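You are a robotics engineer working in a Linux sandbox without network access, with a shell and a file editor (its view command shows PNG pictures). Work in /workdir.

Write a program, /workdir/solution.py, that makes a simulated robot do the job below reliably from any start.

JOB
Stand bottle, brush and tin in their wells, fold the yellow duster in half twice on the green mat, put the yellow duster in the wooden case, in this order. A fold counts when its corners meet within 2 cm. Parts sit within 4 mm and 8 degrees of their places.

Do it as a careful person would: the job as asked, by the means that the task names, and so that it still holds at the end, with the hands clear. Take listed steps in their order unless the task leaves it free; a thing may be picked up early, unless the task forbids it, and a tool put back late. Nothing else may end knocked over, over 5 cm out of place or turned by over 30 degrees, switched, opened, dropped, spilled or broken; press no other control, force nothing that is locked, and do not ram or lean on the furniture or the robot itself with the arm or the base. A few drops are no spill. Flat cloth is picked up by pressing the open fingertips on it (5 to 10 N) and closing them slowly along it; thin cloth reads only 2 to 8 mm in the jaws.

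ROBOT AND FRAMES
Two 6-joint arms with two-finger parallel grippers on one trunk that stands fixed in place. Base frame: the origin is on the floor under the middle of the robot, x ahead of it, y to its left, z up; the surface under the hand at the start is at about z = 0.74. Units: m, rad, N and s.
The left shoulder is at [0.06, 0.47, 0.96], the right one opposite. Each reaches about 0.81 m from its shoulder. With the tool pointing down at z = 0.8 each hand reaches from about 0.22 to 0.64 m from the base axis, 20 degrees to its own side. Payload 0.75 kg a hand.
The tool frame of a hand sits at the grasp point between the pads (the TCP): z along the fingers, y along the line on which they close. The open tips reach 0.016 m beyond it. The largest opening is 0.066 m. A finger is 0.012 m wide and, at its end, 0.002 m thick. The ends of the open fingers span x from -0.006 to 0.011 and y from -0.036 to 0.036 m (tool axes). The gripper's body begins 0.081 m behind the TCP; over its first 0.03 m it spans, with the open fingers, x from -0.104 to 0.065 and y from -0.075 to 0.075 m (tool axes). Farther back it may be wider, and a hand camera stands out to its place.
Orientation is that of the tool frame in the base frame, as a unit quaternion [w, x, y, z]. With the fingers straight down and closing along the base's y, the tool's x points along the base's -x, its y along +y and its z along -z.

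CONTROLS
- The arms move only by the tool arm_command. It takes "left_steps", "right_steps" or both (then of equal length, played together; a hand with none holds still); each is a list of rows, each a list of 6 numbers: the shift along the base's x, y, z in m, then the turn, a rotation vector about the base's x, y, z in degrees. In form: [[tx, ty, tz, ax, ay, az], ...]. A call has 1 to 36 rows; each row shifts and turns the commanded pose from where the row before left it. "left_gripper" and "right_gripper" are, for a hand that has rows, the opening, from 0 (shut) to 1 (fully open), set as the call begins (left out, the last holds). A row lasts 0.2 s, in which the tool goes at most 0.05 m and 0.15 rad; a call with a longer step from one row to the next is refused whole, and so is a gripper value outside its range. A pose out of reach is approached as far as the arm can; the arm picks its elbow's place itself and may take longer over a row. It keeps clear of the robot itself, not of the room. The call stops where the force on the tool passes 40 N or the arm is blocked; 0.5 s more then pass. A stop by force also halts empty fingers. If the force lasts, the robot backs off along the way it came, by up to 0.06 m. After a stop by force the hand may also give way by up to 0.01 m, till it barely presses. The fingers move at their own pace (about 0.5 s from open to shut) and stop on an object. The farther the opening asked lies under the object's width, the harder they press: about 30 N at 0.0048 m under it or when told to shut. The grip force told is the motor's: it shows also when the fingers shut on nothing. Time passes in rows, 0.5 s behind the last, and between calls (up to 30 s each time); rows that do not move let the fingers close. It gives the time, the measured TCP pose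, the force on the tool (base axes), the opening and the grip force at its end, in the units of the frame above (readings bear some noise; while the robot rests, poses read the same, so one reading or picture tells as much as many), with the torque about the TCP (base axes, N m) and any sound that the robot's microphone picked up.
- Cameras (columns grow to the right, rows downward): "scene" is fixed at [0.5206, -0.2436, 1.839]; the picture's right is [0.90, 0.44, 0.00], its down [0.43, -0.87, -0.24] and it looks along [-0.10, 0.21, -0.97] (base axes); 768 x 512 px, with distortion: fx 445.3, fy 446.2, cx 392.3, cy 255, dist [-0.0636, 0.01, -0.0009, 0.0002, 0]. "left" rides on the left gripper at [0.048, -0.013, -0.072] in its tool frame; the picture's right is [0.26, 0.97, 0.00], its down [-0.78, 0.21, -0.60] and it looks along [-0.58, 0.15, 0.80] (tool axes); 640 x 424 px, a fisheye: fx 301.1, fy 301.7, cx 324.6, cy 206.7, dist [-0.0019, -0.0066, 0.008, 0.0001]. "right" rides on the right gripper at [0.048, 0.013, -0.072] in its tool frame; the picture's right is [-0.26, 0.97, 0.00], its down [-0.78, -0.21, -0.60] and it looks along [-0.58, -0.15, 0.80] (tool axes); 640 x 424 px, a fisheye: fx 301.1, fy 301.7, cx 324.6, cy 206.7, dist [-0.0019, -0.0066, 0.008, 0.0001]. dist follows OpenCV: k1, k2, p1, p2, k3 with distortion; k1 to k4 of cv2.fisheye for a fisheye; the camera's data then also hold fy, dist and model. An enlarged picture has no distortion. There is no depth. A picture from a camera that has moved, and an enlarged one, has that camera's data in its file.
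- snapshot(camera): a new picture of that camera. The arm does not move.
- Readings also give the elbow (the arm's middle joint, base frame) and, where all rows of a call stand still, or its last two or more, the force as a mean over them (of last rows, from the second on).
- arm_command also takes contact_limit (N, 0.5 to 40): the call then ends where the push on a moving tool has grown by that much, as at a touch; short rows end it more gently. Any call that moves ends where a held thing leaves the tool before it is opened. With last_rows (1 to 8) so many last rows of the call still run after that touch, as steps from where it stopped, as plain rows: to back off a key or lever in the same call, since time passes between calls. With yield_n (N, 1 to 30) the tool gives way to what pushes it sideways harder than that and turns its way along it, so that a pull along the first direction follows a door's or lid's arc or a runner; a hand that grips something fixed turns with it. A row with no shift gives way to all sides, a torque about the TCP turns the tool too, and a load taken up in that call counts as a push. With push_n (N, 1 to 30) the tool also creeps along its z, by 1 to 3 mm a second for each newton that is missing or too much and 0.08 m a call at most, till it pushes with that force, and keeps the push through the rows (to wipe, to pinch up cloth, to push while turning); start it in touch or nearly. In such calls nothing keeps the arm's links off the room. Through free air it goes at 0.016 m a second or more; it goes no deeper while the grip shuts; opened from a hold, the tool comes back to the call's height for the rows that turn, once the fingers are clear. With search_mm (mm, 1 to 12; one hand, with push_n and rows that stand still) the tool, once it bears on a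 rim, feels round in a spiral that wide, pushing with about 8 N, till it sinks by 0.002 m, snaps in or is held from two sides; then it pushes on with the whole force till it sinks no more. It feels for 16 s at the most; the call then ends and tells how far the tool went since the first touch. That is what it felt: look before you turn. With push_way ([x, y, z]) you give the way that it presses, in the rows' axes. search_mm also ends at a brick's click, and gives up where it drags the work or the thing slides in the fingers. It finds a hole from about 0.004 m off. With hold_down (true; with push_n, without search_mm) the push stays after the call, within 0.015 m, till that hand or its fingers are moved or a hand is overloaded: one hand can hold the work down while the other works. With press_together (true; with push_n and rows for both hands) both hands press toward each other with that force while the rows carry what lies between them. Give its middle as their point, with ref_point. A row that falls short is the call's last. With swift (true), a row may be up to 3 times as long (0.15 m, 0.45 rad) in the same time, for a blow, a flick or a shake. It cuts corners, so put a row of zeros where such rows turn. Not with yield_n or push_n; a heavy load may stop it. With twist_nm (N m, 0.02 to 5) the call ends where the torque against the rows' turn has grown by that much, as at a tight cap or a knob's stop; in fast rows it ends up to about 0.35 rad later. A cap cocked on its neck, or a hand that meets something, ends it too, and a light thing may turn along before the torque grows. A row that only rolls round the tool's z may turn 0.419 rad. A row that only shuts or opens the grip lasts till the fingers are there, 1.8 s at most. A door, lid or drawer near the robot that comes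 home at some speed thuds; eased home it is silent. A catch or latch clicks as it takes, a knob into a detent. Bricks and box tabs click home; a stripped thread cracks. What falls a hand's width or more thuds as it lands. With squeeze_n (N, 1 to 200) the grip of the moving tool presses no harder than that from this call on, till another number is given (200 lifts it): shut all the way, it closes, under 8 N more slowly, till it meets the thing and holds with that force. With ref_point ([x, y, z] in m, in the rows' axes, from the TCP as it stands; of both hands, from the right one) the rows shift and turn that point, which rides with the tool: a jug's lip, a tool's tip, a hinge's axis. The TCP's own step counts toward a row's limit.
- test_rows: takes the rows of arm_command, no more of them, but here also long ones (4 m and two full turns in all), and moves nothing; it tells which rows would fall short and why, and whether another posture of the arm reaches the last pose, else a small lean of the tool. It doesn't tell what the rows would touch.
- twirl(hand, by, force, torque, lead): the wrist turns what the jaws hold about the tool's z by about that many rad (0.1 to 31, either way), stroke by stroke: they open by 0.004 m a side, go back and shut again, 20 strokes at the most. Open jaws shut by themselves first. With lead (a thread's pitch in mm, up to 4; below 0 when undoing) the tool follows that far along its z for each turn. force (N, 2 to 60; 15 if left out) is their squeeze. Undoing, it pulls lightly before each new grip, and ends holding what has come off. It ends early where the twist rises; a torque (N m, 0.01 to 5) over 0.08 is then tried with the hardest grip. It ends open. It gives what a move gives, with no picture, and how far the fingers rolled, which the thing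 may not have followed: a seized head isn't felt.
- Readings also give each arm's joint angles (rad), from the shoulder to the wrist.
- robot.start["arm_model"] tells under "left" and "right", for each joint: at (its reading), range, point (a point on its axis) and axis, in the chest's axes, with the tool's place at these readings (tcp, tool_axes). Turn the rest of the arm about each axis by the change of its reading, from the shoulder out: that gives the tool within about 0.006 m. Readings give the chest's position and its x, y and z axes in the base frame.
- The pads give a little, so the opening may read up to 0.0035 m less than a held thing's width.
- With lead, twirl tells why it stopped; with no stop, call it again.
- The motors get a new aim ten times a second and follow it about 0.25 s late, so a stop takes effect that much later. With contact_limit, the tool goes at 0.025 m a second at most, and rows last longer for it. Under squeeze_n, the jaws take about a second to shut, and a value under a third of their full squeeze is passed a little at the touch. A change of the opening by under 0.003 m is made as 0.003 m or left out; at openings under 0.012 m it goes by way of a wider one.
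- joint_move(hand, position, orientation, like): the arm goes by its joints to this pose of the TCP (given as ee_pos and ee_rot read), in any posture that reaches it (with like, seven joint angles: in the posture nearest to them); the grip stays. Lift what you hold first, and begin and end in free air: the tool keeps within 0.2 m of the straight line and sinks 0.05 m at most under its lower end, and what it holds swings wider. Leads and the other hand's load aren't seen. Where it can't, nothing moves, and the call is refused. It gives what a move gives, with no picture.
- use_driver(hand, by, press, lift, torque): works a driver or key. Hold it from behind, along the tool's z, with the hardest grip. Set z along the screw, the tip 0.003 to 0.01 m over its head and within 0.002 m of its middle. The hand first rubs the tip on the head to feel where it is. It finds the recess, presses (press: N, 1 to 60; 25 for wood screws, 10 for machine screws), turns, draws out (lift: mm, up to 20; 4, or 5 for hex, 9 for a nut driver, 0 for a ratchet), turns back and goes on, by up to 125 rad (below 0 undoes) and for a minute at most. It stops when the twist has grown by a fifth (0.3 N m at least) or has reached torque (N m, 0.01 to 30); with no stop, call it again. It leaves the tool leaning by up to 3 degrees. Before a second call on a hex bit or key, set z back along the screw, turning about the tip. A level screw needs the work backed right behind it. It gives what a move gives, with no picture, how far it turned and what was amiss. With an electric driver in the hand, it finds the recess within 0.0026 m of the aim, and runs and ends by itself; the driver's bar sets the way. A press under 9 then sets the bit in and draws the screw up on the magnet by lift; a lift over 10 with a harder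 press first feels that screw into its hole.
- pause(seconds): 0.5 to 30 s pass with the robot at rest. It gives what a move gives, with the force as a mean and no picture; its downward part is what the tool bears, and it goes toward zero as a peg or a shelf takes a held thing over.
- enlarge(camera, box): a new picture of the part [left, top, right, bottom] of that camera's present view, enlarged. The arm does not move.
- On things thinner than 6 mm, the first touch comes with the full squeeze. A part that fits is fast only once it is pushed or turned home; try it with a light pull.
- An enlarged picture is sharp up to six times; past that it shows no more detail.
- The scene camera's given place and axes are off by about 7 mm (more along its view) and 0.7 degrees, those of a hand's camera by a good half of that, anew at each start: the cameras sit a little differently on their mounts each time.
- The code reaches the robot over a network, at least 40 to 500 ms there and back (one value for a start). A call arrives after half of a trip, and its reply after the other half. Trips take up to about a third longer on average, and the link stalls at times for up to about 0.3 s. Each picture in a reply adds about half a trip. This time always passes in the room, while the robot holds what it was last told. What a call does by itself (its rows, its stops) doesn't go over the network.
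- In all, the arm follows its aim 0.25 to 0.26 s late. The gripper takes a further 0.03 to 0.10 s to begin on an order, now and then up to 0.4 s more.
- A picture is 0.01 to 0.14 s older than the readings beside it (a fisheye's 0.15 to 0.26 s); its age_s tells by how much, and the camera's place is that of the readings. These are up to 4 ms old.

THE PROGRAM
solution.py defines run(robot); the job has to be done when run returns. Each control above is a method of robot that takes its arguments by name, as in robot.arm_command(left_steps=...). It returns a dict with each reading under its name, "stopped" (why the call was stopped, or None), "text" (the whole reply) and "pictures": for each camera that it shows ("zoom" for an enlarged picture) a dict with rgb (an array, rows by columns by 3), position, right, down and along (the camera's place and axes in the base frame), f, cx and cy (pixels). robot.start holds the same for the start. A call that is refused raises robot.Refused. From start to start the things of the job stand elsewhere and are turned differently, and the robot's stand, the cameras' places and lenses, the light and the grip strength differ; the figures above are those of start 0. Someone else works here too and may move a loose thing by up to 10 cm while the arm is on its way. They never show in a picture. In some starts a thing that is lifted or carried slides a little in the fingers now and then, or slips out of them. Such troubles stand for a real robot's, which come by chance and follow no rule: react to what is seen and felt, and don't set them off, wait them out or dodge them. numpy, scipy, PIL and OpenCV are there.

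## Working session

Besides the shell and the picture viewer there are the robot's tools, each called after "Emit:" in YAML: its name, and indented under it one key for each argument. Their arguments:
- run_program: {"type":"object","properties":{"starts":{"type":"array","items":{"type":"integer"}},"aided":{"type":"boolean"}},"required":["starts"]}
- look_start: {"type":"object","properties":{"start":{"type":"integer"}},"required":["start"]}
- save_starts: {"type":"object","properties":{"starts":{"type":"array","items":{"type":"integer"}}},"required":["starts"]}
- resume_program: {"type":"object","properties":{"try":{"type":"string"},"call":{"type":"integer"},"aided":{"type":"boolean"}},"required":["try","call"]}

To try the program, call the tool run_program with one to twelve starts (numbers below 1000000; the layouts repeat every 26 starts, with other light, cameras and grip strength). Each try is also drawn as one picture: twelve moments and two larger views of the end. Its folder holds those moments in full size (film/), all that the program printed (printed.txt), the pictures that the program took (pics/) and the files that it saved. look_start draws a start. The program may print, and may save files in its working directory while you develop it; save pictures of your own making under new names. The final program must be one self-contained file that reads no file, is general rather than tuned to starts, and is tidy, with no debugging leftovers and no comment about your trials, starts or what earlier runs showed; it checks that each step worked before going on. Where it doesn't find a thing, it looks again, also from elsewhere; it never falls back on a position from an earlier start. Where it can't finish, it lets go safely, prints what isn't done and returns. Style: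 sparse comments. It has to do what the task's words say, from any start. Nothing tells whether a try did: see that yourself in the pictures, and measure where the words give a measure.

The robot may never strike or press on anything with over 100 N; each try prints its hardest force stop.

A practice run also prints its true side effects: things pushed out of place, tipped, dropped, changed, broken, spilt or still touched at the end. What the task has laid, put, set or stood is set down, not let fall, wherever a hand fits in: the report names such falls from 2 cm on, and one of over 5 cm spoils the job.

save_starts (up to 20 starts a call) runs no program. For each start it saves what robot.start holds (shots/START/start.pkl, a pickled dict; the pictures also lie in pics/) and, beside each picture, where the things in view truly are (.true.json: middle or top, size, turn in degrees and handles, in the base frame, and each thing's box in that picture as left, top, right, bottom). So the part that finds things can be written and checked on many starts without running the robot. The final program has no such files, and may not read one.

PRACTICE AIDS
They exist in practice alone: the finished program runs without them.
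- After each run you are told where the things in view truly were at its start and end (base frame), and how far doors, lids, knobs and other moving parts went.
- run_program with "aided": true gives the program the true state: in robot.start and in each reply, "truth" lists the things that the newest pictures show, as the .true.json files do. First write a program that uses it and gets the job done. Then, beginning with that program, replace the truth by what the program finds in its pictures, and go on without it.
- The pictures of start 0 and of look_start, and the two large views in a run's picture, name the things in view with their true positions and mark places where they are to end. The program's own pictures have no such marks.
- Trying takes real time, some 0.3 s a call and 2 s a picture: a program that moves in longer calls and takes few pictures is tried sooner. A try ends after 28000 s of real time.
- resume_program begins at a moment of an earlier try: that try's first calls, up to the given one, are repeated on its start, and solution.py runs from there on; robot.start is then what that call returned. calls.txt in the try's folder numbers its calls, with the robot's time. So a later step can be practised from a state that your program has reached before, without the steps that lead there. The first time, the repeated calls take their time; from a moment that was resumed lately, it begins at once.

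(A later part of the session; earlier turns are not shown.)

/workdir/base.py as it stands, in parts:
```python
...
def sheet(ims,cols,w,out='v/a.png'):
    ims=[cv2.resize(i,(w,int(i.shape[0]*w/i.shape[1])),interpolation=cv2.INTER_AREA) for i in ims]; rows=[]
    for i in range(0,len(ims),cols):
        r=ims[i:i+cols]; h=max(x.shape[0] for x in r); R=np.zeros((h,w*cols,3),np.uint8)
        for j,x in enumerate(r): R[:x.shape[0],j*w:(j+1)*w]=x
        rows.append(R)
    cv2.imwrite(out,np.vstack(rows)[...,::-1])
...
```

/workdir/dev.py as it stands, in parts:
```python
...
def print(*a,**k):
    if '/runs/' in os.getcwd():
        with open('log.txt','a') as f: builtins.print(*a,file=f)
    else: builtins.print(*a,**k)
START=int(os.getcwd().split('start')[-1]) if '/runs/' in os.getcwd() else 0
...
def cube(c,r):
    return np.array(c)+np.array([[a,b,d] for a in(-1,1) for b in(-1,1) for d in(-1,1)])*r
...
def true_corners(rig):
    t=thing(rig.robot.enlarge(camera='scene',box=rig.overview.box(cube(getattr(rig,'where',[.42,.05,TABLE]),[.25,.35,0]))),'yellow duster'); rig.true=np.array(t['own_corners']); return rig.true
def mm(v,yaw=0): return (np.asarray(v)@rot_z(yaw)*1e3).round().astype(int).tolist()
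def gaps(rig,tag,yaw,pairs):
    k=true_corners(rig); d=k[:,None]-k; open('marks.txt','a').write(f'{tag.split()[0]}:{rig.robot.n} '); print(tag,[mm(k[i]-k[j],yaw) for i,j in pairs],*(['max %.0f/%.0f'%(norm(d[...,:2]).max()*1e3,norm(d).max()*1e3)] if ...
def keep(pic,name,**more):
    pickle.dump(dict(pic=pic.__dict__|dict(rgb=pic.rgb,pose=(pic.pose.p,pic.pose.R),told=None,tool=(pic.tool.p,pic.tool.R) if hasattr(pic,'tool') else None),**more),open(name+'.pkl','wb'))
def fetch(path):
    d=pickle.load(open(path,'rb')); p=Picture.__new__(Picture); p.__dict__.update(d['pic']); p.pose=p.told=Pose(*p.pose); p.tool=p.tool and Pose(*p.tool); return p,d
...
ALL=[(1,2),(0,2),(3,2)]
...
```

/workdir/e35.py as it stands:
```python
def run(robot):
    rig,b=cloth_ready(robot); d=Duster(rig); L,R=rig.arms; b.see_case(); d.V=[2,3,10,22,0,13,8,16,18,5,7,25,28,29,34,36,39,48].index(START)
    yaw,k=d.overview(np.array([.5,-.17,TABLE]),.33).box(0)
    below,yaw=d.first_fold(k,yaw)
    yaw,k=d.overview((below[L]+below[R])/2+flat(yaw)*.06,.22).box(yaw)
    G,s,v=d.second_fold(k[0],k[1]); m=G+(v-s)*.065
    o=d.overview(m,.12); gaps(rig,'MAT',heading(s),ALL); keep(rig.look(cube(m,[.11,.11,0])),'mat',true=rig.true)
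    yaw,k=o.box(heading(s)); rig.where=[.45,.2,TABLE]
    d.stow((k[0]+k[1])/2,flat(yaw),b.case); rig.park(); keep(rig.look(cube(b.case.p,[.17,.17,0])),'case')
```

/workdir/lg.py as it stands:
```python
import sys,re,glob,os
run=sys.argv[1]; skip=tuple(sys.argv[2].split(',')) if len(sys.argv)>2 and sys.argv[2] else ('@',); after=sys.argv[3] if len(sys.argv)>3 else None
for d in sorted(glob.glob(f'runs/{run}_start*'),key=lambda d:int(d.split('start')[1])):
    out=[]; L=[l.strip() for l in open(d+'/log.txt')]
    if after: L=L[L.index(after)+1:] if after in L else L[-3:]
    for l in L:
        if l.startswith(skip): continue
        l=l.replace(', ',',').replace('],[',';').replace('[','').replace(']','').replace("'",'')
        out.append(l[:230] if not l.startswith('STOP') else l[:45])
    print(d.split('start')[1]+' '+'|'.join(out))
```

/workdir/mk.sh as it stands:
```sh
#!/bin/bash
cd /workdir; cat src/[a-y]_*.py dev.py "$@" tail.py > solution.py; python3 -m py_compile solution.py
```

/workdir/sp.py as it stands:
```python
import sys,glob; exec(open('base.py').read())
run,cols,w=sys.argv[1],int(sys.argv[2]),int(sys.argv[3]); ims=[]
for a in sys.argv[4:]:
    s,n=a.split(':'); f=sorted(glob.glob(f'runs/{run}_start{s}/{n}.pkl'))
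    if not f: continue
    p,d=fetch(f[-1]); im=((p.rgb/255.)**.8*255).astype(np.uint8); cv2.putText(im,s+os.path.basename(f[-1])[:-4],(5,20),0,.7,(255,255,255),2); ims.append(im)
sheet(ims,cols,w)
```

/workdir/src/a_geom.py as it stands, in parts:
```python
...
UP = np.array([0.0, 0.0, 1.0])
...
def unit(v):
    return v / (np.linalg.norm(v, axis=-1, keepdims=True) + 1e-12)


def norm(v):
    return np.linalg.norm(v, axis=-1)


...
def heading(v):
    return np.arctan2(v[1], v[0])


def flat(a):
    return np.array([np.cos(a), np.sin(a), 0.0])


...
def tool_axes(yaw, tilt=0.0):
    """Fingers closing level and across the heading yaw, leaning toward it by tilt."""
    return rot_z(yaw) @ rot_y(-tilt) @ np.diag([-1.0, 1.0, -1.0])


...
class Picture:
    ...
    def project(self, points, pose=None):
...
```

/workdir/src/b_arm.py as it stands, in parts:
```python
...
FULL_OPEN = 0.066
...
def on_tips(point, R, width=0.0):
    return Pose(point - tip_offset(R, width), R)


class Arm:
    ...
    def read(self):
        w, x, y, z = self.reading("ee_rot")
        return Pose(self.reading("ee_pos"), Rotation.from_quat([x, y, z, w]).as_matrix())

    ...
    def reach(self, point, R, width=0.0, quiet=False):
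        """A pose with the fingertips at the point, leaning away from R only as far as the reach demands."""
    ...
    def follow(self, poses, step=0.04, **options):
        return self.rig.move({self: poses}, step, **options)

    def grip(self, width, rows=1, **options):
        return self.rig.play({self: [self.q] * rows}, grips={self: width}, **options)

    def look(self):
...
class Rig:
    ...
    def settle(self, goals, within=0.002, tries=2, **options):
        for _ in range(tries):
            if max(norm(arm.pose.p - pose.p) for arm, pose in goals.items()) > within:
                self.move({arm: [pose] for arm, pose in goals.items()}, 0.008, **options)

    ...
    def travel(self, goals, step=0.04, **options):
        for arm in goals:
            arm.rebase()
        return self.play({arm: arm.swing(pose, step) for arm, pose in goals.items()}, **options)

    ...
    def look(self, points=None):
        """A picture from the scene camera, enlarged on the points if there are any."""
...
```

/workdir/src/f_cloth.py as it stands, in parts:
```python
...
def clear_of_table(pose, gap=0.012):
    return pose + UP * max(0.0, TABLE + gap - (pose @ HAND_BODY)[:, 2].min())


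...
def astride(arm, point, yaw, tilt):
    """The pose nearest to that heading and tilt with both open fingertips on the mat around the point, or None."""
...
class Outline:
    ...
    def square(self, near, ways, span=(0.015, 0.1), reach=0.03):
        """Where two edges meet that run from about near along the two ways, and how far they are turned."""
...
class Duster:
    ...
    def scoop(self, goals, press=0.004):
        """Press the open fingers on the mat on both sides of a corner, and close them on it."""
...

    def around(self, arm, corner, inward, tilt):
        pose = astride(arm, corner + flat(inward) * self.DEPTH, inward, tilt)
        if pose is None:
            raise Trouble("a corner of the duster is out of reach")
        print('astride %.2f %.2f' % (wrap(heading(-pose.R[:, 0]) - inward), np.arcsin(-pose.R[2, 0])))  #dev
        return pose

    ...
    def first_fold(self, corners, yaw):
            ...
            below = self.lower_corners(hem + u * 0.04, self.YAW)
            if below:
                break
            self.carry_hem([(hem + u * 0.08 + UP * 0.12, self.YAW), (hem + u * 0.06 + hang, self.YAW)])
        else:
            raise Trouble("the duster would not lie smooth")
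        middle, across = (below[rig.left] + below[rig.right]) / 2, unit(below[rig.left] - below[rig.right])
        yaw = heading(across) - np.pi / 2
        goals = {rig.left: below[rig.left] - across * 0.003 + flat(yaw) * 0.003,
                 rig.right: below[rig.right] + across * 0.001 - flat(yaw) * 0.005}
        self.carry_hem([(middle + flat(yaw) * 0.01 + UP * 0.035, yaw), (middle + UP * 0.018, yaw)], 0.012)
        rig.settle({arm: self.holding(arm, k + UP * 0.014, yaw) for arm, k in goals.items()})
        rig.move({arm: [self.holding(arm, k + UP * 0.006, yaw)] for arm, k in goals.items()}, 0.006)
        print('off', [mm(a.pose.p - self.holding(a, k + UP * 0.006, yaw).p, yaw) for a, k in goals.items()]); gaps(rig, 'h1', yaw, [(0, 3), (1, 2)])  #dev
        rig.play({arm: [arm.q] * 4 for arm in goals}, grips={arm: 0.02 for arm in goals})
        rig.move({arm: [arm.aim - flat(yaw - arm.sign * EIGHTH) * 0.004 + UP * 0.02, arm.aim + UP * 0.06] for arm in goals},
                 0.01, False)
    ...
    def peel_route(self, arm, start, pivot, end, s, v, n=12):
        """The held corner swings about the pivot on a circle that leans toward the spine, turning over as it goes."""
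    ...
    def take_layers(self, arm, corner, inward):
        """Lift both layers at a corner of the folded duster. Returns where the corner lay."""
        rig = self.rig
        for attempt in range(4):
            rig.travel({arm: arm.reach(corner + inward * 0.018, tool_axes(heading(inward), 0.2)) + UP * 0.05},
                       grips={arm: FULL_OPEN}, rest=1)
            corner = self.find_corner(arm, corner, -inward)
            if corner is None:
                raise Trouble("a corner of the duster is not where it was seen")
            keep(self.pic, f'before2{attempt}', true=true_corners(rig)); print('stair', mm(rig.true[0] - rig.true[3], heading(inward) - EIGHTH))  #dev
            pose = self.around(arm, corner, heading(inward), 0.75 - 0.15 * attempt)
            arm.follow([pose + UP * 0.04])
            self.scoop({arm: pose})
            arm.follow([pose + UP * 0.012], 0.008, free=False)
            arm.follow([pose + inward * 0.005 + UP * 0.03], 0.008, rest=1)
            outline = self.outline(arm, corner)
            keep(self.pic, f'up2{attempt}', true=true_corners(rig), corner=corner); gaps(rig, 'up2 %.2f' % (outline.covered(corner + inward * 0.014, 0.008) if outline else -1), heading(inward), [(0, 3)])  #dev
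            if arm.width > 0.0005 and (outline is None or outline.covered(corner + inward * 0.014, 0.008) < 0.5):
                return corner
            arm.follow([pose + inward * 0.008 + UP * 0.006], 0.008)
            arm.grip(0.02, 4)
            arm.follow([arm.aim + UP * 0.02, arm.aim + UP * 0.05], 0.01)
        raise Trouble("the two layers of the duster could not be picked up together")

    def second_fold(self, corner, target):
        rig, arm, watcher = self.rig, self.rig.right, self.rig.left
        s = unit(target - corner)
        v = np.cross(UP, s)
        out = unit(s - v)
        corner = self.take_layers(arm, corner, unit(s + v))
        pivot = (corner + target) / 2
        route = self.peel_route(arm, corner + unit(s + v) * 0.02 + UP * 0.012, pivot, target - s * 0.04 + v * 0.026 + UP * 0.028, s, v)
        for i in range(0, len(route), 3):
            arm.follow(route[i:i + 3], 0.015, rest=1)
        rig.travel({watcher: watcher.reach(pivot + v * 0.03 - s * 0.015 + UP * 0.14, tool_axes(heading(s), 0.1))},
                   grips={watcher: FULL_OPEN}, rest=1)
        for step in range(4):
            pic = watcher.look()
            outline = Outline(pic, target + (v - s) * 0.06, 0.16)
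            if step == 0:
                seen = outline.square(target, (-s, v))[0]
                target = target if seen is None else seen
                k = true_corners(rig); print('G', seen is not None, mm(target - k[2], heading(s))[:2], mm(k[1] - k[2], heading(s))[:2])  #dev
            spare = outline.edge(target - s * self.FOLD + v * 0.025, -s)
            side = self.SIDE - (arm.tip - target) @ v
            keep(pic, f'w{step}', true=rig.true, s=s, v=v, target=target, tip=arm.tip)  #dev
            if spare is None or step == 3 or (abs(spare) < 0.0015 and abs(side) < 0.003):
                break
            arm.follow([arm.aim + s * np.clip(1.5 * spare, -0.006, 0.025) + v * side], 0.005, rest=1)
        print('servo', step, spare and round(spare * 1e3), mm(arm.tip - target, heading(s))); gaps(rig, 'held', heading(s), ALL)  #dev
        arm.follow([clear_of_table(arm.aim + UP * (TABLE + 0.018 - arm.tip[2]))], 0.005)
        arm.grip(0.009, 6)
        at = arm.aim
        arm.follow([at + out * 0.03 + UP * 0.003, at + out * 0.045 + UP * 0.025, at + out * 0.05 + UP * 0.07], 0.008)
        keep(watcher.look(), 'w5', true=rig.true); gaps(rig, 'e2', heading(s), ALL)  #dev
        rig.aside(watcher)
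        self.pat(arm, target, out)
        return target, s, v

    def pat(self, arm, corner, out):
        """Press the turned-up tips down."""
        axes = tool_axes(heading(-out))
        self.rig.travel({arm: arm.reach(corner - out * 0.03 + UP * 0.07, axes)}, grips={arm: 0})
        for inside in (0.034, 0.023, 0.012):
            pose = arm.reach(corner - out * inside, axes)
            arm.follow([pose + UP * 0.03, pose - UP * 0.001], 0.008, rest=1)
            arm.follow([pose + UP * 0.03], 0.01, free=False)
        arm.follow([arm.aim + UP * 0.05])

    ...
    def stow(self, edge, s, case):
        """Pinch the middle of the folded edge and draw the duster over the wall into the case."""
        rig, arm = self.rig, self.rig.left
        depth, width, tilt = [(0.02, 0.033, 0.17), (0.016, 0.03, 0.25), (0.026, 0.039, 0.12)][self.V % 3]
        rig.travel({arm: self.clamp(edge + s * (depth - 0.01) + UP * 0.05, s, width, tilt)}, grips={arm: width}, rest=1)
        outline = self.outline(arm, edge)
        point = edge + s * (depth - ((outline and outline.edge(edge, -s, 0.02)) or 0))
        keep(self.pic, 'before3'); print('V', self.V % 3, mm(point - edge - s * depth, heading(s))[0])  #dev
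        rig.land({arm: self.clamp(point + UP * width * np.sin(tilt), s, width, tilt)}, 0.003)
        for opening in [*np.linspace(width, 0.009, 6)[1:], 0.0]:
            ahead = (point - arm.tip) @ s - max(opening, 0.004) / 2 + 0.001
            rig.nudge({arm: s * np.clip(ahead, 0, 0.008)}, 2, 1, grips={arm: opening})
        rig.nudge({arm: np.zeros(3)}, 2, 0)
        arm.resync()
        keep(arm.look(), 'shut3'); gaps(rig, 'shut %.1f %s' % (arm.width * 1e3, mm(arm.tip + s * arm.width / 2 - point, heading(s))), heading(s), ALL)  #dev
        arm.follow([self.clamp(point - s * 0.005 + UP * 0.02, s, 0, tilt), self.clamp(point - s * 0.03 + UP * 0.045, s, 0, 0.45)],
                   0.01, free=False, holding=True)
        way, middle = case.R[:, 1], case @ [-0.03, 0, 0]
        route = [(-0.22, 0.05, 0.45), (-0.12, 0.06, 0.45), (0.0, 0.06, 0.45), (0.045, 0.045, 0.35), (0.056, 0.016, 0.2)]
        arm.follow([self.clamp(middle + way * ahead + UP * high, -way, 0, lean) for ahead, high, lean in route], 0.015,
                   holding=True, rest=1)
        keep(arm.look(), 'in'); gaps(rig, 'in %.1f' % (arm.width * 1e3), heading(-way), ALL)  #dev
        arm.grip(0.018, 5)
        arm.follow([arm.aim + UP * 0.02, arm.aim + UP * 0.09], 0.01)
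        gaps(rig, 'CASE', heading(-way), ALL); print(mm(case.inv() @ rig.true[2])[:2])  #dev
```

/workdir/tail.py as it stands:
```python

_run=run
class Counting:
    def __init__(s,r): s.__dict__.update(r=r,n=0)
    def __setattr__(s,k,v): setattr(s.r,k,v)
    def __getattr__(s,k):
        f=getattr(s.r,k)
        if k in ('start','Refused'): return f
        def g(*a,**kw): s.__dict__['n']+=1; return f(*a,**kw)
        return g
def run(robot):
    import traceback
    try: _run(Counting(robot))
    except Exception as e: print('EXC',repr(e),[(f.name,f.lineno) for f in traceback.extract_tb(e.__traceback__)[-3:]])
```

View /workdir/v/a.png

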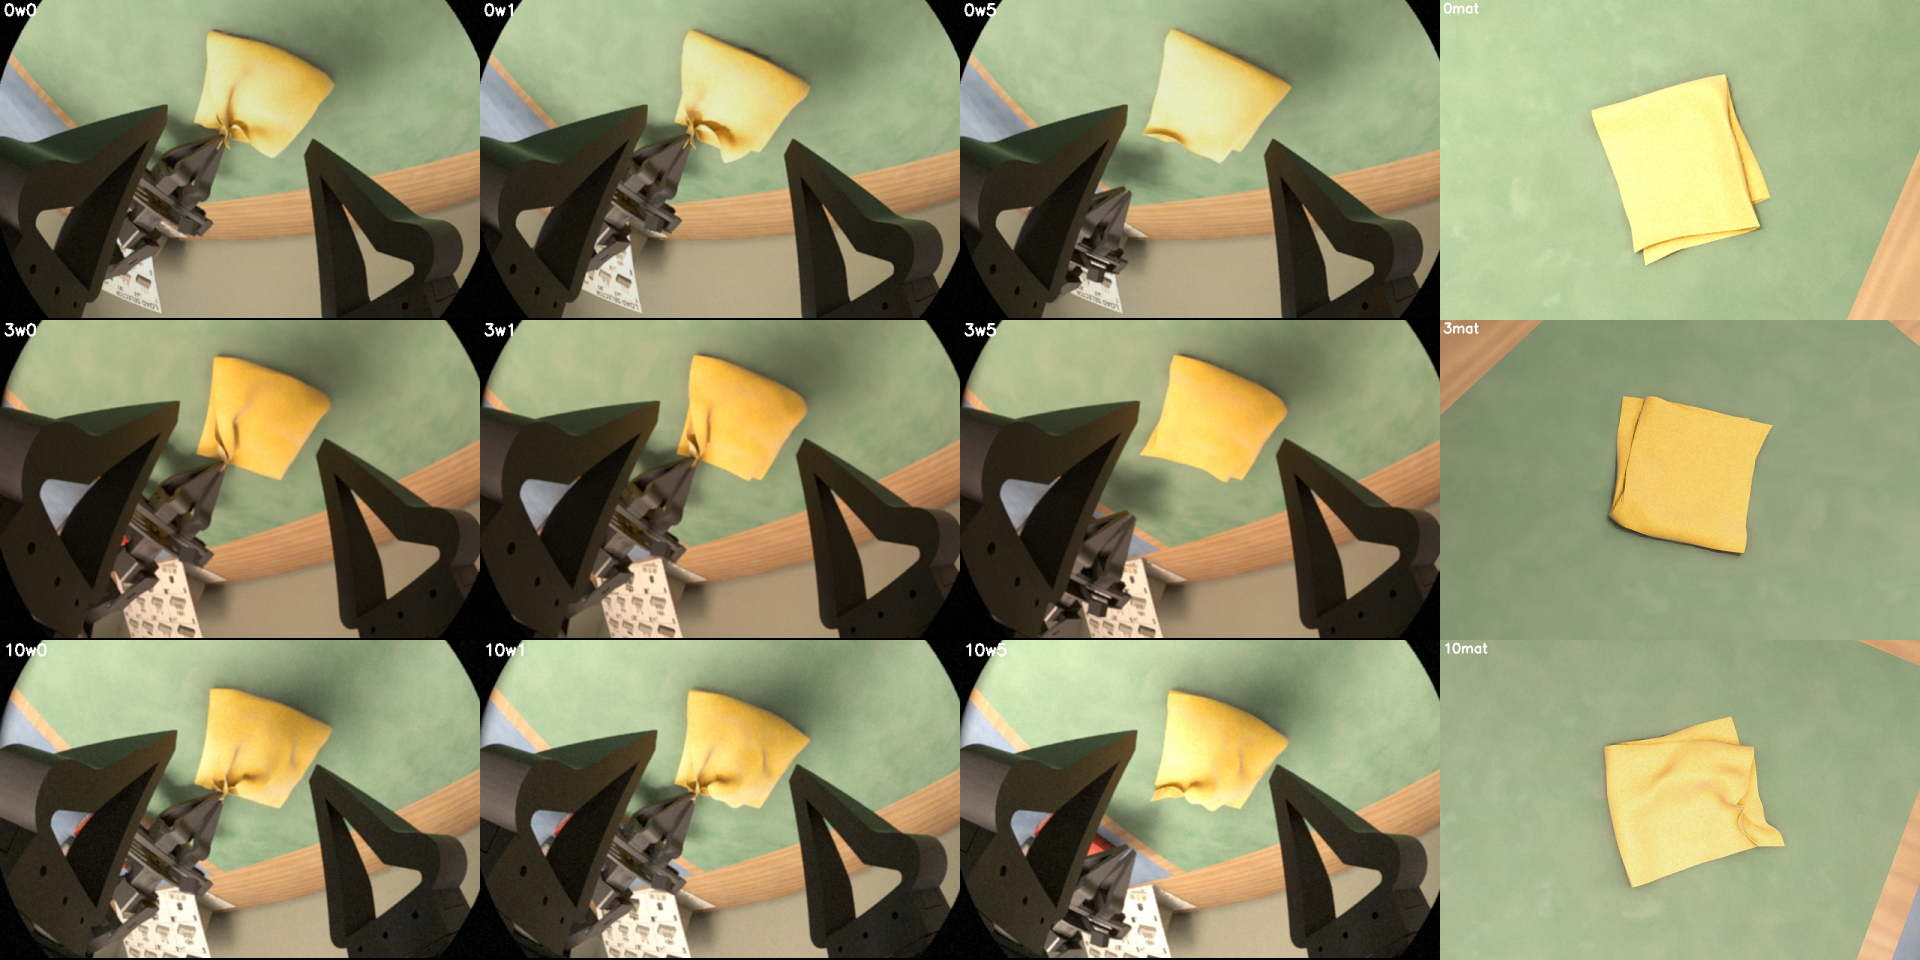

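```bash
cd /workdir && cp src/f_cloth.py old/f_cloth_074.py && python3 - <<'E'
import re
s=open('src/f_cloth.py').read()
s=s.replace('''    def around(self, arm, corner, inward, tilt):
        pose = astride(arm, corner + flat(inward) * self.DEPTH, inward, tilt)''','''    def around(self, arm, corner, inward, tilt, depth=DEPTH):
        pose = astride(arm, corner + flat(inward) * depth, inward, tilt)''')
s=s.replace("pose = self.around(arm, corner, heading(inward), 0.75 - 0.15 * attempt)","pose = self.around(arm, corner, heading(inward), 0.75 - 0.15 * attempt, [0.016, 0.019][self.V % 2])")
s=s.replace('''            self.scoop({arm: pose})
            arm.follow([pose + UP * 0.012]''','''            self.scoop({arm: pose})
            print('dep', mm(arm.tip - corner, heading(inward))[:2])  #dev
            arm.follow([pose + UP * 0.012]''')
s=s.replace("goals = {rig.left: below[rig.left] - across * 0.003 + flat(yaw) * 0.003,","goals = {rig.left: below[rig.left] - across * 0.003 - flat(yaw) * 0.001,")
a=s.index('    def second_fold'); b=s.index('    def pat(')
s=s[:a]+'''    def second_fold(self, corner, target):
        rig, arm = self.rig, self.rig.right
        s = unit(target - corner)
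        v = np.cross(UP, s)
        rig.travel({arm: arm.reach(target + (v - s) * 0.03 + UP * 0.08, tool_axes(heading(s + v), 0.1))},
                   grips={arm: FULL_OPEN}, rest=1)
        outline = self.outline(arm, target, 0.14)
        seen = outline and outline.square(target, (-s, v))[0]
        target = target if seen is None else seen
        k = true_corners(rig); keep(self.pic, 'tgt'); print('G', seen is not None, mm(target - k[2], heading(s))[:2])  #dev
        corner = self.take_layers(arm, corner, unit(s + v))
        print('GD', mm(corner - k[3], heading(s))[:2])  #dev
        s = unit(target - corner)
        v = np.cross(UP, s)
        out = unit(s - v)
        route = self.peel_route(arm, corner + unit(s + v) * 0.02 + UP * 0.012, (corner + target) / 2,
                                target - s * 0.04 + v * 0.026 + UP * 0.028, s, v)
        for i in range(0, len(route), 3):
            arm.follow(route[i:i + 3], 0.015, rest=1)
        end = on_tips(target - s * 0.017 + v * 0.022 + UP * 0.026, route[-1].R)
        arm.follow([end], 0.005, rest=1)
        rig.settle({arm: clear_of_table(end - UP * 0.008)})
        gaps(rig, 'held', heading(s), ALL); print('tip', mm(arm.tip - target, heading(s)), 'Cm', mm(rig.true[2] - k[2], heading(s))[:2]); keep(rig.look(cube(target + (v - s) * .065, [.11, .11, 0])), 'held')  #dev
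        at = arm.aim
        if self.V // 2 % 2:
            arm.grip(0.035, 6)
        else:
            arm.grip(0.009, 6)
        arm.follow([at + out * 0.03 + UP * 0.003, at + out * 0.045 + UP * 0.025, at + out * 0.05 + UP * 0.07], 0.008)
        gaps(rig, 'e2', heading(s), ALL); keep(rig.look(cube(target + (v - s) * .065, [.11, .11, 0])), 'e2')  #dev
        self.pat(arm, target, out)
        return target, s, v

'''+s[b:]
s=s.replace("depth, width, tilt = [(0.02, 0.033, 0.17), (0.016, 0.03, 0.25), (0.026, 0.039, 0.12)][self.V % 3]","depth, width, tilt = 0.02, 0.033, 0.17")
s=s.replace("keep(self.pic, 'before3'); print('V', self.V % 3, mm(point - edge - s * depth, heading(s))[0])  #dev","keep(self.pic, 'before3')  #dev")
open('src/f_cloth.py','w').write(s)
s=open('e35.py').read()
s=s.replace("d.V=[2,3,10,22,0,13,8,16,18,5,7,25,28,29,34,36,39,48].index(START)","d.V=[2,3,10,22,0,13,8,16,18,5,7,25,28,29,34,36,39,48].index(START); print('V',d.V%4)")
open('e35.py','w').write(s)
E
./mk.sh e35.py
```

```text
(no output)
```

Emit:
run_program:
  starts: [3]
  aided: true

```text
start 3: the program ran to its end; ended at 209 s after 125 calls; force stops 0; side effects: none; picture: runs/075_start3/film.png
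truly, at the start (base frame, m): fluid bottle middle [0.598, 0.371, 0.782], turned 158.0 degrees; record brush middle [0.685, 0.352, 0.759], turned 141.0 degrees; putty tin middle [0.308, 0.308, 0.757], turned 151.0 degrees; yellow duster middle [0.498, -0.175, 0.74], its own corners [[0.372, -0.02, 0.741], [0.362, -0.309, 0.741], [0.615, -0.323, 0.741], [0.625, -0.035, 0.743]], 100% lying open; green mat top [0.435, 0.02, 0.74], turned 90.0 degrees; wooden case top [0.496, 0.16, 0.745], turned -90.0 degrees
truly, at the end (base frame, m): fluid bottle middle [0.595, 0.402, 0.782], turned 116.0 degrees; record brush middle [0.685, 0.352, 0.759], turned 141.0 degrees; putty tin middle [0.253, 0.334, 0.757], turned -135.0 degrees; yellow duster middle [0.383, 0.394, 0.75], its own corners [[0.323, 0.325, 0.752], [0.331, 0.329, 0.747], [0.324, 0.317, 0.746], [0.33, 0.33, 0.752]], 28% lying open; green mat top [0.435, 0.02, 0.74], turned 90.0 degrees; wooden case top [0.375, 0.38, 0.745], turned -91.0 degrees; switch spacer middle [0.475, -0.682, 0.807], turned -90.0 degrees; switch spacer middle [0.475, -0.618, 0.807], turned -90.0 degrees; green wafer middle [0.475, -0.65, 0.795], turned -90.0 degrees; switch spacer middle [0.475, -0.618, 0.783], turned -90.0 degrees; selector base middle [0.475, -0.65, 0.8], turned -90.0 degrees; new wafer middle [0.45, -0.845, 0.765], turned -90.0 degrees; scrap tray middle [0.49, -0.45, 0.752], turned -90.0 degrees; wooden case middle [0.404, 0.379, 0.755], turned -91.0 degrees; parking board middle [0.55, -0.845, 0.751], turned -90.0 degrees
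```

```bash
cd /workdir; python3 lg.py 075 wall,case,at,off,h1,moved,land,astride,scoop,below,shut,in
```

```text
3 V 1|e1 7,-3,8;6,7,5|G True 0,0|stair 3,7,8|dep 20,2|up2 0.00 4,0,6|GD -1,2|held -7,6,1;-8,21,31;-11,25,34 max 27/43|tip -17,23,18 Cm -7,-4|e2 -7,6,1;7,-3,15;-4,5,14 max 16/21|MAT -7,6,1;9,-5,5;-1,4,6 max 19/20|CASE -12,7,1;-8,-1,6;-13,6,6 max 14/16|-84,-65
```

Emit:
run_program:
  starts: [2,10,22,0,13,16,18,5]
  aided: true

```text
start 2: the program ran to its end; ended at 170 s after 115 calls; force stops 1, the hardest at 40 N; side effects: none; picture: runs/076_start2/film.png
truly, at the start (base frame, m): fluid bottle middle [0.62, 0.411, 0.782], turned -1.0 degrees; record brush middle [0.516, 0.405, 0.759], turned -2.0 degrees; putty tin middle [0.314, 0.382, 0.757], turned -145.0 degrees; yellow duster middle [0.555, -0.097, 0.74], its own corners [[0.384, 0.004, 0.741], [0.474, -0.271, 0.741], [0.717, -0.196, 0.741], [0.627, 0.078, 0.743]], 100% lying open; green mat top [0.435, 0.07, 0.74], turned 90.0 degrees; wooden case top [0.496, 0.21, 0.745], turned -90.0 degrees
truly, at the end (base frame, m): fluid bottle middle [0.62, 0.411, 0.782], turned -1.0 degrees; record brush middle [0.459, 0.501, 0.759], turned 0.0 degrees; putty tin middle [0.256, 0.406, 0.757], turned -68.0 degrees; yellow duster middle [0.382, 0.376, 0.75], its own corners [[0.325, 0.295, 0.759], [0.316, 0.315, 0.746], [0.316, 0.318, 0.746], [0.344, 0.338, 0.75]], 26% lying open; green mat top [0.435, 0.07, 0.74], turned 90.0 degrees; wooden case top [0.377, 0.381, 0.745], turned -90.0 degrees; switch spacer middle [0.475, -0.632, 0.807], turned -90.0 degrees; switch spacer middle [0.475, -0.568, 0.807], turned -90.0 degrees; green wafer middle [0.475, -0.6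, 0.795], turned -90.0 degrees; switch spacer middle [0.475, -0.568, 0.783], turned -90.0 degrees; selector base middle [0.475, -0.6, 0.8], turned -90.0 degrees; wooden case middle [0.406, 0.381, 0.755], turned -90.0 degrees; parking board middle [0.55, -0.795, 0.751], turned -90.0 degrees; scrap tray middle [0.49, -0.4, 0.752], turned -90.0 degrees

start 10: the program ran to its end; ended at 225 s after 153 calls; force stops 1, the hardest at 40 N; side effects: none; picture: runs/076_start10/film.png
truly, at the start (base frame, m): fluid bottle middle [0.644, 0.43, 0.782], turned 54.0 degrees; record brush middle [0.479, 0.422, 0.759], turned 15.0 degrees; putty tin middle [0.575, 0.385, 0.757], turned -39.0 degrees; yellow duster middle [0.55, -0.104, 0.74], its own corners [[0.44, 0.063, 0.741], [0.401, -0.224, 0.741], [0.651, -0.264, 0.741], [0.691, 0.022, 0.743]], 100% lying open; green mat top [0.435, 0.07, 0.74], turned 90.0 degrees; wooden case top [0.496, 0.21, 0.745], turned -90.0 degrees; wooden case middle [0.525, 0.21, 0.755], turned -90.0 degrees
truly, at the end (base frame, m): fluid bottle middle [0.644, 0.43, 0.782], turned 54.0 degrees; record brush middle [0.445, 0.491, 0.759], turned -2.0 degrees; putty tin middle [0.545, 0.492, 0.757], turned -159.0 degrees; yellow duster middle [0.376, 0.361, 0.751], its own corners [[0.324, 0.283, 0.776], [0.314, 0.301, 0.748], [0.315, 0.293, 0.746], [0.311, 0.314, 0.753]], 28% lying open; green mat top [0.435, 0.07, 0.74], turned 90.0 degrees; wooden case top [0.379, 0.373, 0.745], turned -92.0 degrees; switch spacer middle [0.475, -0.632, 0.807], turned -90.0 degrees; green wafer middle [0.475, -0.6, 0.795], turned -90.0 degrees; switch spacer middle [0.475, -0.568, 0.807], turned -90.0 degrees; switch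 spacer middle [0.475, -0.568, 0.783], turned -90.0 degrees; new wafer middle [0.45, -0.795, 0.765], turned -90.0 degrees; selector base middle [0.475, -0.6, 0.8], turned -90.0 degrees; scale plate middle [0.545, -0.795, 0.764], turned -90.0 degrees; wooden case middle [0.408, 0.372, 0.755], turned -92.0 degrees; parking board middle [0.55, -0.795, 0.751], turned -90.0 degrees

start 22: the program ran to its end; ended at 185 s after 126 calls; force stops 1, the hardest at 40 N; side effects: none; picture: runs/076_start22/film.png
truly, at the start (base frame, m): fluid bottle middle [0.701, 0.239, 0.782], turned -169.0 degrees; record brush middle [0.372, 0.361, 0.759], turned 133.0 degrees; putty tin middle [0.455, 0.34, 0.757], turned 44.0 degrees; yellow duster middle [0.549, -0.145, 0.74], its own corners [[0.435, 0.018, 0.741], [0.403, -0.27, 0.741], [0.655, -0.303, 0.741], [0.686, -0.015, 0.743]], 100% lying open; green mat top [0.435, 0.02, 0.74], turned 90.0 degrees; wooden case top [0.496, 0.16, 0.745], turned -90.0 degrees; wooden case middle [0.525, 0.16, 0.755], turned -90.0 degrees
truly, at the end (base frame, m): fluid bottle middle [0.701, 0.239, 0.782], turned -169.0 degrees; record brush middle [0.315, 0.526, 0.759], turned 107.0 degrees; putty tin middle [0.418, 0.502, 0.757], turned -64.0 degrees; yellow duster middle [0.392, 0.381, 0.751], its own corners [[0.344, 0.294, 0.756], [0.328, 0.323, 0.747], [0.323, 0.32, 0.746], [0.366, 0.33, 0.752]], 26% lying open; green mat top [0.435, 0.02, 0.74], turned 90.0 degrees; wooden case top [0.386, 0.378, 0.745], turned -91.0 degrees; selector base middle [0.475, -0.65, 0.8], turned -90.0 degrees; scrap tray middle [0.49, -0.45, 0.752], turned -90.0 degrees; wooden case middle [0.415, 0.377, 0.755],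 turned -91.0 degrees; scale plate middle [0.545, -0.845, 0.764], turned -90.0 degrees; parking board middle [0.55, -0.845, 0.751], turned -90.0 degrees

start 0: the program ran to its end; ended at 199 s after 112 calls; force stops 1, the hardest at 40 N; side effects: none; picture: runs/076_start0/film.png
truly, at the start (base frame, m): fluid bottle middle [0.514, 0.292, 0.782], turned -84.0 degrees; record brush middle [0.303, 0.301, 0.759], turned 68.0 degrees; putty tin middle [0.591, 0.306, 0.757], turned -131.0 degrees; yellow duster middle [0.525, -0.204, 0.74], its own corners [[0.407, -0.043, 0.741], [0.382, -0.331, 0.741], [0.634, -0.359, 0.741], [0.659, -0.071, 0.743]], 100% lying open; green mat top [0.435, -0.03, 0.74], turned 90.0 degrees; wooden case top [0.496, 0.11, 0.745], turned -90.0 degrees; wooden case middle [0.525, 0.11, 0.755], turned -90.0 degrees
truly, at the end (base frame, m): fluid bottle middle [0.473, 0.509, 0.782], turned 78.0 degrees; record brush middle [0.249, 0.338, 0.759], turned 89.0 degrees; putty tin middle [0.57, 0.443, 0.757], turned 114.0 degrees; yellow duster middle [0.364, 0.385, 0.749], its own corners [[0.304, 0.317, 0.754], [0.304, 0.322, 0.747], [0.3, 0.311, 0.746], [0.314, 0.354, 0.754]], 28% lying open; green mat top [0.435, -0.03, 0.74], turned 90.0 degrees; wooden case top [0.366, 0.39, 0.745], turned -91.0 degrees; selector base middle [0.475, -0.7, 0.8], turned -90.0 degrees; scrap tray middle [0.49, -0.5, 0.752], turned -90.0 degrees; wooden case middle [0.395, 0.389, 0.755], turned -91.0 degrees

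start 13: the program ran to its end; ended at 220 s after 110 calls; force stops 1, the hardest at 40 N; side effects: none; picture: runs/076_start13/film.png
truly, at the start (base frame, m): fluid bottle middle [0.661, 0.303, 0.782], turned -94.0 degrees; record brush middle [0.467, 0.367, 0.759], turned -27.0 degrees; putty tin middle [0.346, 0.286, 0.757], turned -169.0 degrees; yellow duster middle [0.499, -0.167, 0.74], its own corners [[0.367, -0.018, 0.741], [0.369, -0.307, 0.741], [0.622, -0.31, 0.741], [0.62, -0.021, 0.743]], 100% lying open; green mat top [0.435, 0.02, 0.74], turned 90.0 degrees; wooden case top [0.496, 0.16, 0.745], turned -90.0 degrees; wooden case middle [0.525, 0.16, 0.755], turned -90.0 degrees
truly, at the end (base frame, m): fluid bottle middle [0.661, 0.303, 0.782], turned -94.0 degrees; record brush middle [0.403, 0.51, 0.759], turned -18.0 degrees; putty tin middle [0.256, 0.328, 0.757], turned -46.0 degrees; yellow duster middle [0.375, 0.379, 0.749], its own corners [[0.304, 0.307, 0.746], [0.313, 0.332, 0.747], [0.31, 0.323, 0.746], [0.326, 0.327, 0.749]], 28% lying open; green mat top [0.435, 0.02, 0.74], turned 90.0 degrees; wooden case top [0.378, 0.377, 0.745], turned -91.0 degrees; switch spacer middle [0.475, -0.682, 0.807], turned -90.0 degrees; switch spacer middle [0.475, -0.618, 0.807], turned -90.0 degrees; green wafer middle [0.475, -0.65, 0.795], turned -90.0 degrees; switch spacer middle [0.475, -0.618, 0.783], turned -90.0 degrees; selector base middle [0.475, -0.65, 0.8], turned -90.0 degrees; new wafer middle [0.45, -0.845, 0.765], turned -90.0 degrees; wooden case middle [0.407, 0.377, 0.755], turned -91.0 degrees; scrap tray middle [0.49, -0.45, 0.752], turned -90.0 degrees; scale plate middle [0.545, -0.845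, 0.764], turned -90.0 degrees; parking board middle [0.55, -0.845, 0.751], turned -90.0 degrees

start 16: the program ran to its end; ended at 116 s after 85 calls; force stops 1, the hardest at 40 N; side effects: rc cloth is still touched; picture: runs/076_start16/film.png
truly, at the start (base frame, m): fluid bottle middle [0.301, 0.289, 0.782], turned -12.0 degrees; record brush middle [0.623, 0.305, 0.759], turned -163.0 degrees; putty tin middle [0.323, 0.181, 0.757], turned 95.0 degrees; yellow duster middle [0.532, -0.204, 0.74], its own corners [[0.409, -0.048, 0.741], [0.394, -0.337, 0.741], [0.647, -0.355, 0.741], [0.662, -0.067, 0.743]], 100% lying open; green mat top [0.435, -0.03, 0.74], turned 90.0 degrees; wooden case top [0.496, 0.11, 0.745], turned -90.0 degrees; wooden case middle [0.525, 0.11, 0.755], turned -90.0 degrees
truly, at the end (base frame, m): fluid bottle middle [0.262, 0.313, 0.782], turned 61.0 degrees; record brush middle [0.619, 0.367, 0.759], turned 133.0 degrees; putty tin middle [0.289, 0.197, 0.757], turned 141.0 degrees; yellow duster middle [0.461, 0.003, 0.879], its own corners [[0.345, 0.071, 1.004], [0.528, -0.114, 0.989], [0.532, -0.112, 0.757], [0.385, 0.127, 0.782]], 22% lying open; green mat top [0.435, -0.03, 0.74], turned 90.0 degrees; wooden case top [0.379, 0.379, 0.745], turned -90.0 degrees; wooden case middle [0.408, 0.379, 0.755], turned -90.0 degrees

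start 18: the program ran to its end; ended at 110 s after 75 calls; force stops 2, the hardest at 40 N; side effects: rc cloth is still touched; picture: runs/076_start18/film.png
truly, at the start (base frame, m): fluid bottle middle [0.676, 0.212, 0.782], turned 67.0 degrees; record brush middle [0.582, 0.241, 0.759], turned 87.0 degrees; putty tin middle [0.292, 0.098, 0.757], turned -62.0 degrees; yellow duster middle [0.486, -0.209, 0.74], its own corners [[0.345, -0.069, 0.741], [0.365, -0.357, 0.741], [0.618, -0.346, 0.741], [0.598, -0.057, 0.743]], 100% lying open; green mat top [0.435, -0.08, 0.74], turned 90.0 degrees; wooden case top [0.496, 0.06, 0.745], turned -90.0 degrees; wooden case middle [0.525, 0.06, 0.755], turned -90.0 degrees
truly, at the end (base frame, m): fluid bottle middle [0.676, 0.212, 0.782], turned 67.0 degrees; record brush middle [0.507, 0.519, 0.759], turned 66.0 degrees; putty tin middle [0.292, 0.098, 0.757], turned -62.0 degrees; yellow duster middle [0.467, -0.007, 0.882], its own corners [[0.351, 0.064, 1.0], [0.518, -0.123, 0.998], [0.528, -0.126, 0.767], [0.357, 0.061, 0.771]], 20% lying open; green mat top [0.435, -0.08, 0.74], turned 90.0 degrees; wooden case top [0.384, 0.375, 0.745], turned -91.0 degrees; wooden case middle [0.413, 0.374, 0.755], turned -91.0 degrees

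start 5: the program ran to its end; ended at 209 s after 114 calls; force stops 0; side effects: none; picture: runs/076_start5/film.png
truly, at the start (base frame, m): fluid bottle middle [0.699, 0.239, 0.782], turned 128.0 degrees; record brush middle [0.219, 0.2, 0.759], turned -72.0 degrees; putty tin middle [0.565, 0.284, 0.757], turned -22.0 degrees; yellow duster middle [0.568, -0.205, 0.74], its own corners [[0.402, -0.096, 0.741], [0.479, -0.374, 0.741], [0.725, -0.312, 0.741], [0.648, -0.034, 0.743]], 100% lying open; green mat top [0.435, -0.03, 0.74], turned 90.0 degrees; wooden case top [0.496, 0.11, 0.745], turned -90.0 degrees; wooden case middle [0.525, 0.11, 0.755], turned -90.0 degrees
truly, at the end (base frame, m): fluid bottle middle [0.699, 0.239, 0.782], turned 128.0 degrees; record brush middle [0.219, 0.2, 0.759], turned -72.0 degrees; putty tin middle [0.527, 0.504, 0.757], turned -172.0 degrees; yellow duster middle [0.38, 0.38, 0.749], its own corners [[0.316, 0.312, 0.755], [0.315, 0.317, 0.747], [0.312, 0.314, 0.746], [0.336, 0.341, 0.749]], 27% lying open; green mat top [0.435, -0.03, 0.74], turned 90.0 degrees; wooden case top [0.38, 0.381, 0.745], turned -91.0 degrees; selector base middle [0.475, -0.7, 0.8], turned -90.0 degrees; scrap tray middle [0.49, -0.5, 0.752], turned -90.0 degrees; wooden case middle [0.409, 0.381, 0.755], turned -91.0 degrees
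```

```bash
cd /workdir; python3 lg.py 076 wall,case,at,off,h1,moved,land,astride,scoop,below,shut,in
```

```text
0 V 0|STOP row 1 (right hand): the force on the too|e1 4,-2,10;8,10,3|G True 9,-5|stair 2,4,10|dep 17,3|up2 0.00 2,1,9|GD 11,1|held -8,6,4;-3,21,36;-7,26,35 max 27/44|tip -16,22,20 Cm -9,-5|e2 -9,5,1;11,8,17;-26,15,10 max 38/38|MAT -10,4,1;13,6,6;-25,15,6 max 39/39|CASE -11,4,1;-6,4,8;-43,13,8 max 45/46|-106,-69
2 V 0|STOP row 1 (left hand): the force on the tool|e1 -11,-14,5;4,6,1|G True -3,-6|stair 14,-11,5|dep 16,3|up2 0.00 5,0,0|GD -3,-3|held -3,-4,0;-12,26,33;-12,26,36 max 32/48|tip -17,22,19 Cm -8,-6|e2 -1,-3,0;7,11,27;-21,29,8 max 37/38|MAT -2,-5,0;15,2,13;-22,21,4 max 41/42|CASE 3,0,0;23,10,13;-21,28,4 max 47/48|-92,-65
5 V 1|e1 3,-9,12;4,7,6|G True -3,-4|stair 9,3,12|dep 20,1|up2 0.00 1,0,8|GD 0,-6|held -1,3,1;-6,21,36;-9,24,34 max 25/42|tip -17,22,19 Cm -8,-6|e2 -2,2,1;6,8,24;-15,21,5 max 26/32|MAT -2,1,1;12,0,5;-17,20,3 max 35/35|CASE -3,3,1;2,4,9;-27,24,3 max 36/36|-94,-68
10 V 2|STOP row 1 (right hand): the force on the too|e1 5,-3,1;0,9,3|G True -5,6|stair 3,5,1|dep 15,3|up2 0.00 4,0,0|GD -4,4|held -8,-4,2;-12,28,34;-12,27,37 max 32/48|tip -16,24,21 Cm -7,-5|e2 -9,-3,1;6,22,34;-7,4,21 max 29/44|MAT -9,-4,1;23,3,11;-3,-4,9 max 33/34|CASE -8,-1,2;10,9,30;-21,-4,7 max 34/41|-92,-87
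13 V 1|STOP row 1 (right hand): the force on the too|e1 5,1,2;2,7,7|G True -1,2|stair -1,5,2|dep 19,2|up2 0.00 2,4,-3|GD 0,2|held -4,2,1;-7,24,39;-11,21,39 max 25/46|tip -16,23,19 Cm -10,-5|e2 -4,2,1;18,-2,16;-9,13,12 max 31/31|MAT -4,2,1;21,-5,0;0,15,4 max 29/29|CASE -9,3,1;16,-6,0;-4,16,3 max 30/30|-98,-60
16 V 3|STOP row 1 (right hand): the force on the too|EXC Trouble(the duster would not lie smooth) (run,1781),(run,1763),(first_fold,1230)
18 V 0|STOP row 1 (right hand): the force on the too|STOP row 1 (right hand): the force on the too|EXC Trouble(the duster would not lie smooth) (run,1781),(run,1763),(first_fold,1230)
22 V 3|STOP row 1 (right hand): the force on the too|e1 5,-4,2;4,6,2|G True -6,-2|stair 4,5,2|dep 19,3|up2 0.00 4,1,0|GD -4,-3|held -1,4,1;-8,30,34;-9,31,37 max 32/49|tip -17,22,19 Cm -14,-8|e2 -1,4,1;18,7,22;-7,26,11 max 31/33|MAT -1,4,1;23,-2,4;-5,24,5 max 38/38|CASE -3,5,1;26,21,10;-10,43,6 max 44/45|-88,-61
```

```bash
cd /workdir && python3 sp.py 076 6 320 0:held 0:e2 0:mat 2:held 2:e2 2:mat 5:held 5:e2 5:mat 10:held 10:e2 10:mat 13:held 13:e2 13:mat 22:held 22:e2 22:mat; grep -h below runs/076_start1[68]/log.txt
```

```text
below?
below?
below?
below?
below 42 11 10 [[4, 4], [6, 4]]
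below 41 9 10 [[3, 5], [7, 4]]
below 39 14 9 [[3, 5], [6, 5]]
below 42 11 10 [[2, 5], [6, 4]]
```

View /workdir/v/a.png

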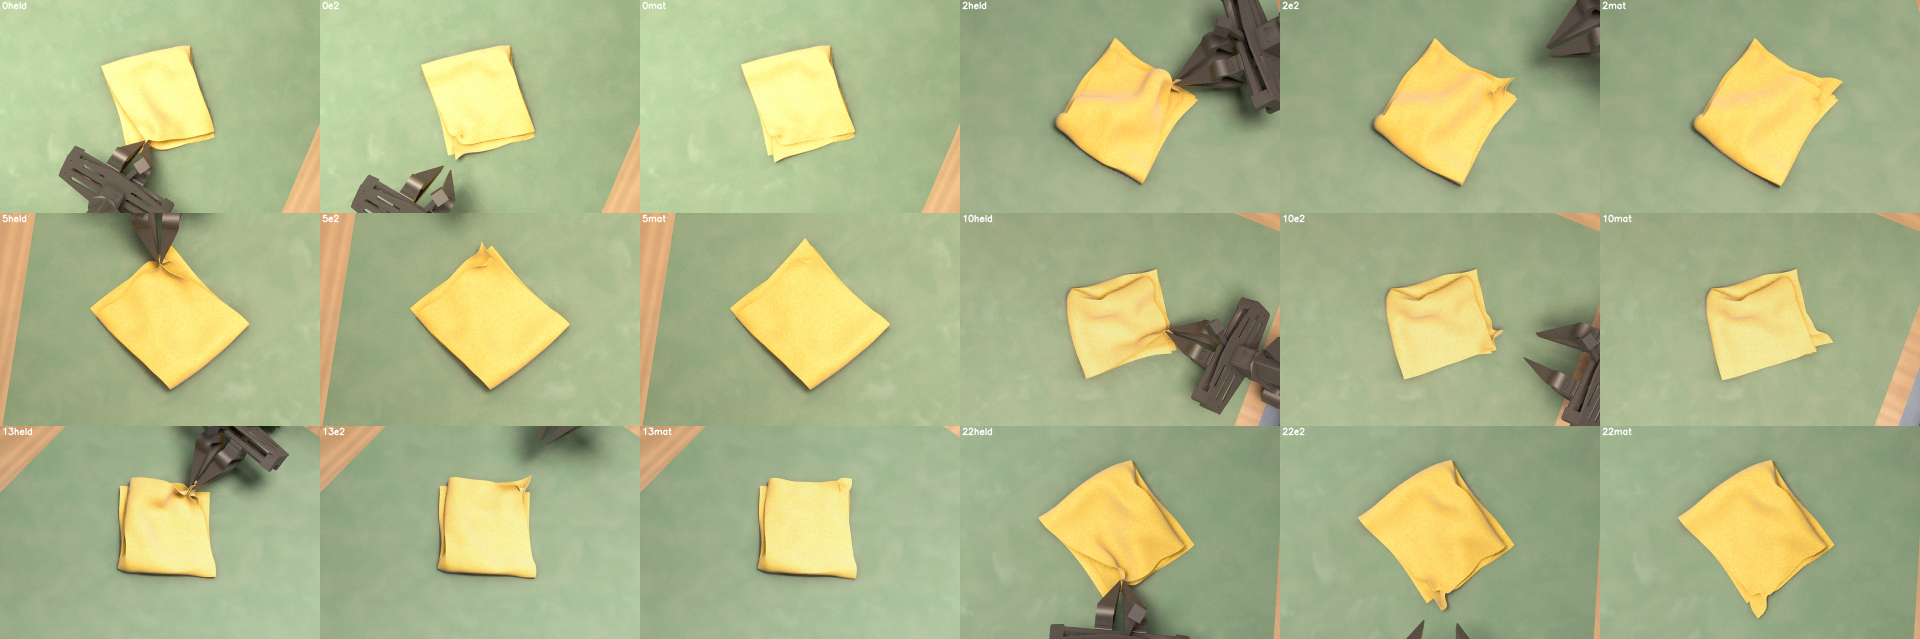

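```bash
cd /workdir && cat > cz.py <<'E'
import sys,glob; exec(open('base.py').read())
run=sys.argv[1]; names=sys.argv[2].split(','); ims=[]
for s in sys.argv[3:]:
    t=fetch(f'runs/{run}_start{s}/mat.pkl')[1]['true']
    for n in names:
        p,d=fetch(f'runs/{run}_start{s}/{n}.pkl'); c=p.project(t.mean(0)); r=int(norm(p.project(t.mean(0)+[.04,0,0])-c))
        im=cv2.getRectSubPix(p.rgb,(2*r,2*r),tuple(map(float,c))); im=cv2.resize(im,(300,300),interpolation=cv2.INTER_CUBIC).astype(float)
        im=np.clip((im-im.mean())*1.5+140,0,255).astype(np.uint8); cv2.putText(im,s+n,(5,20),0,.7,(255,255,255),2); ims.append(im)
sheet(ims,6,300)
E
python3 cz.py 076 held,e2,mat 0 2 5 10 13 22
```

```text
(no output)
```

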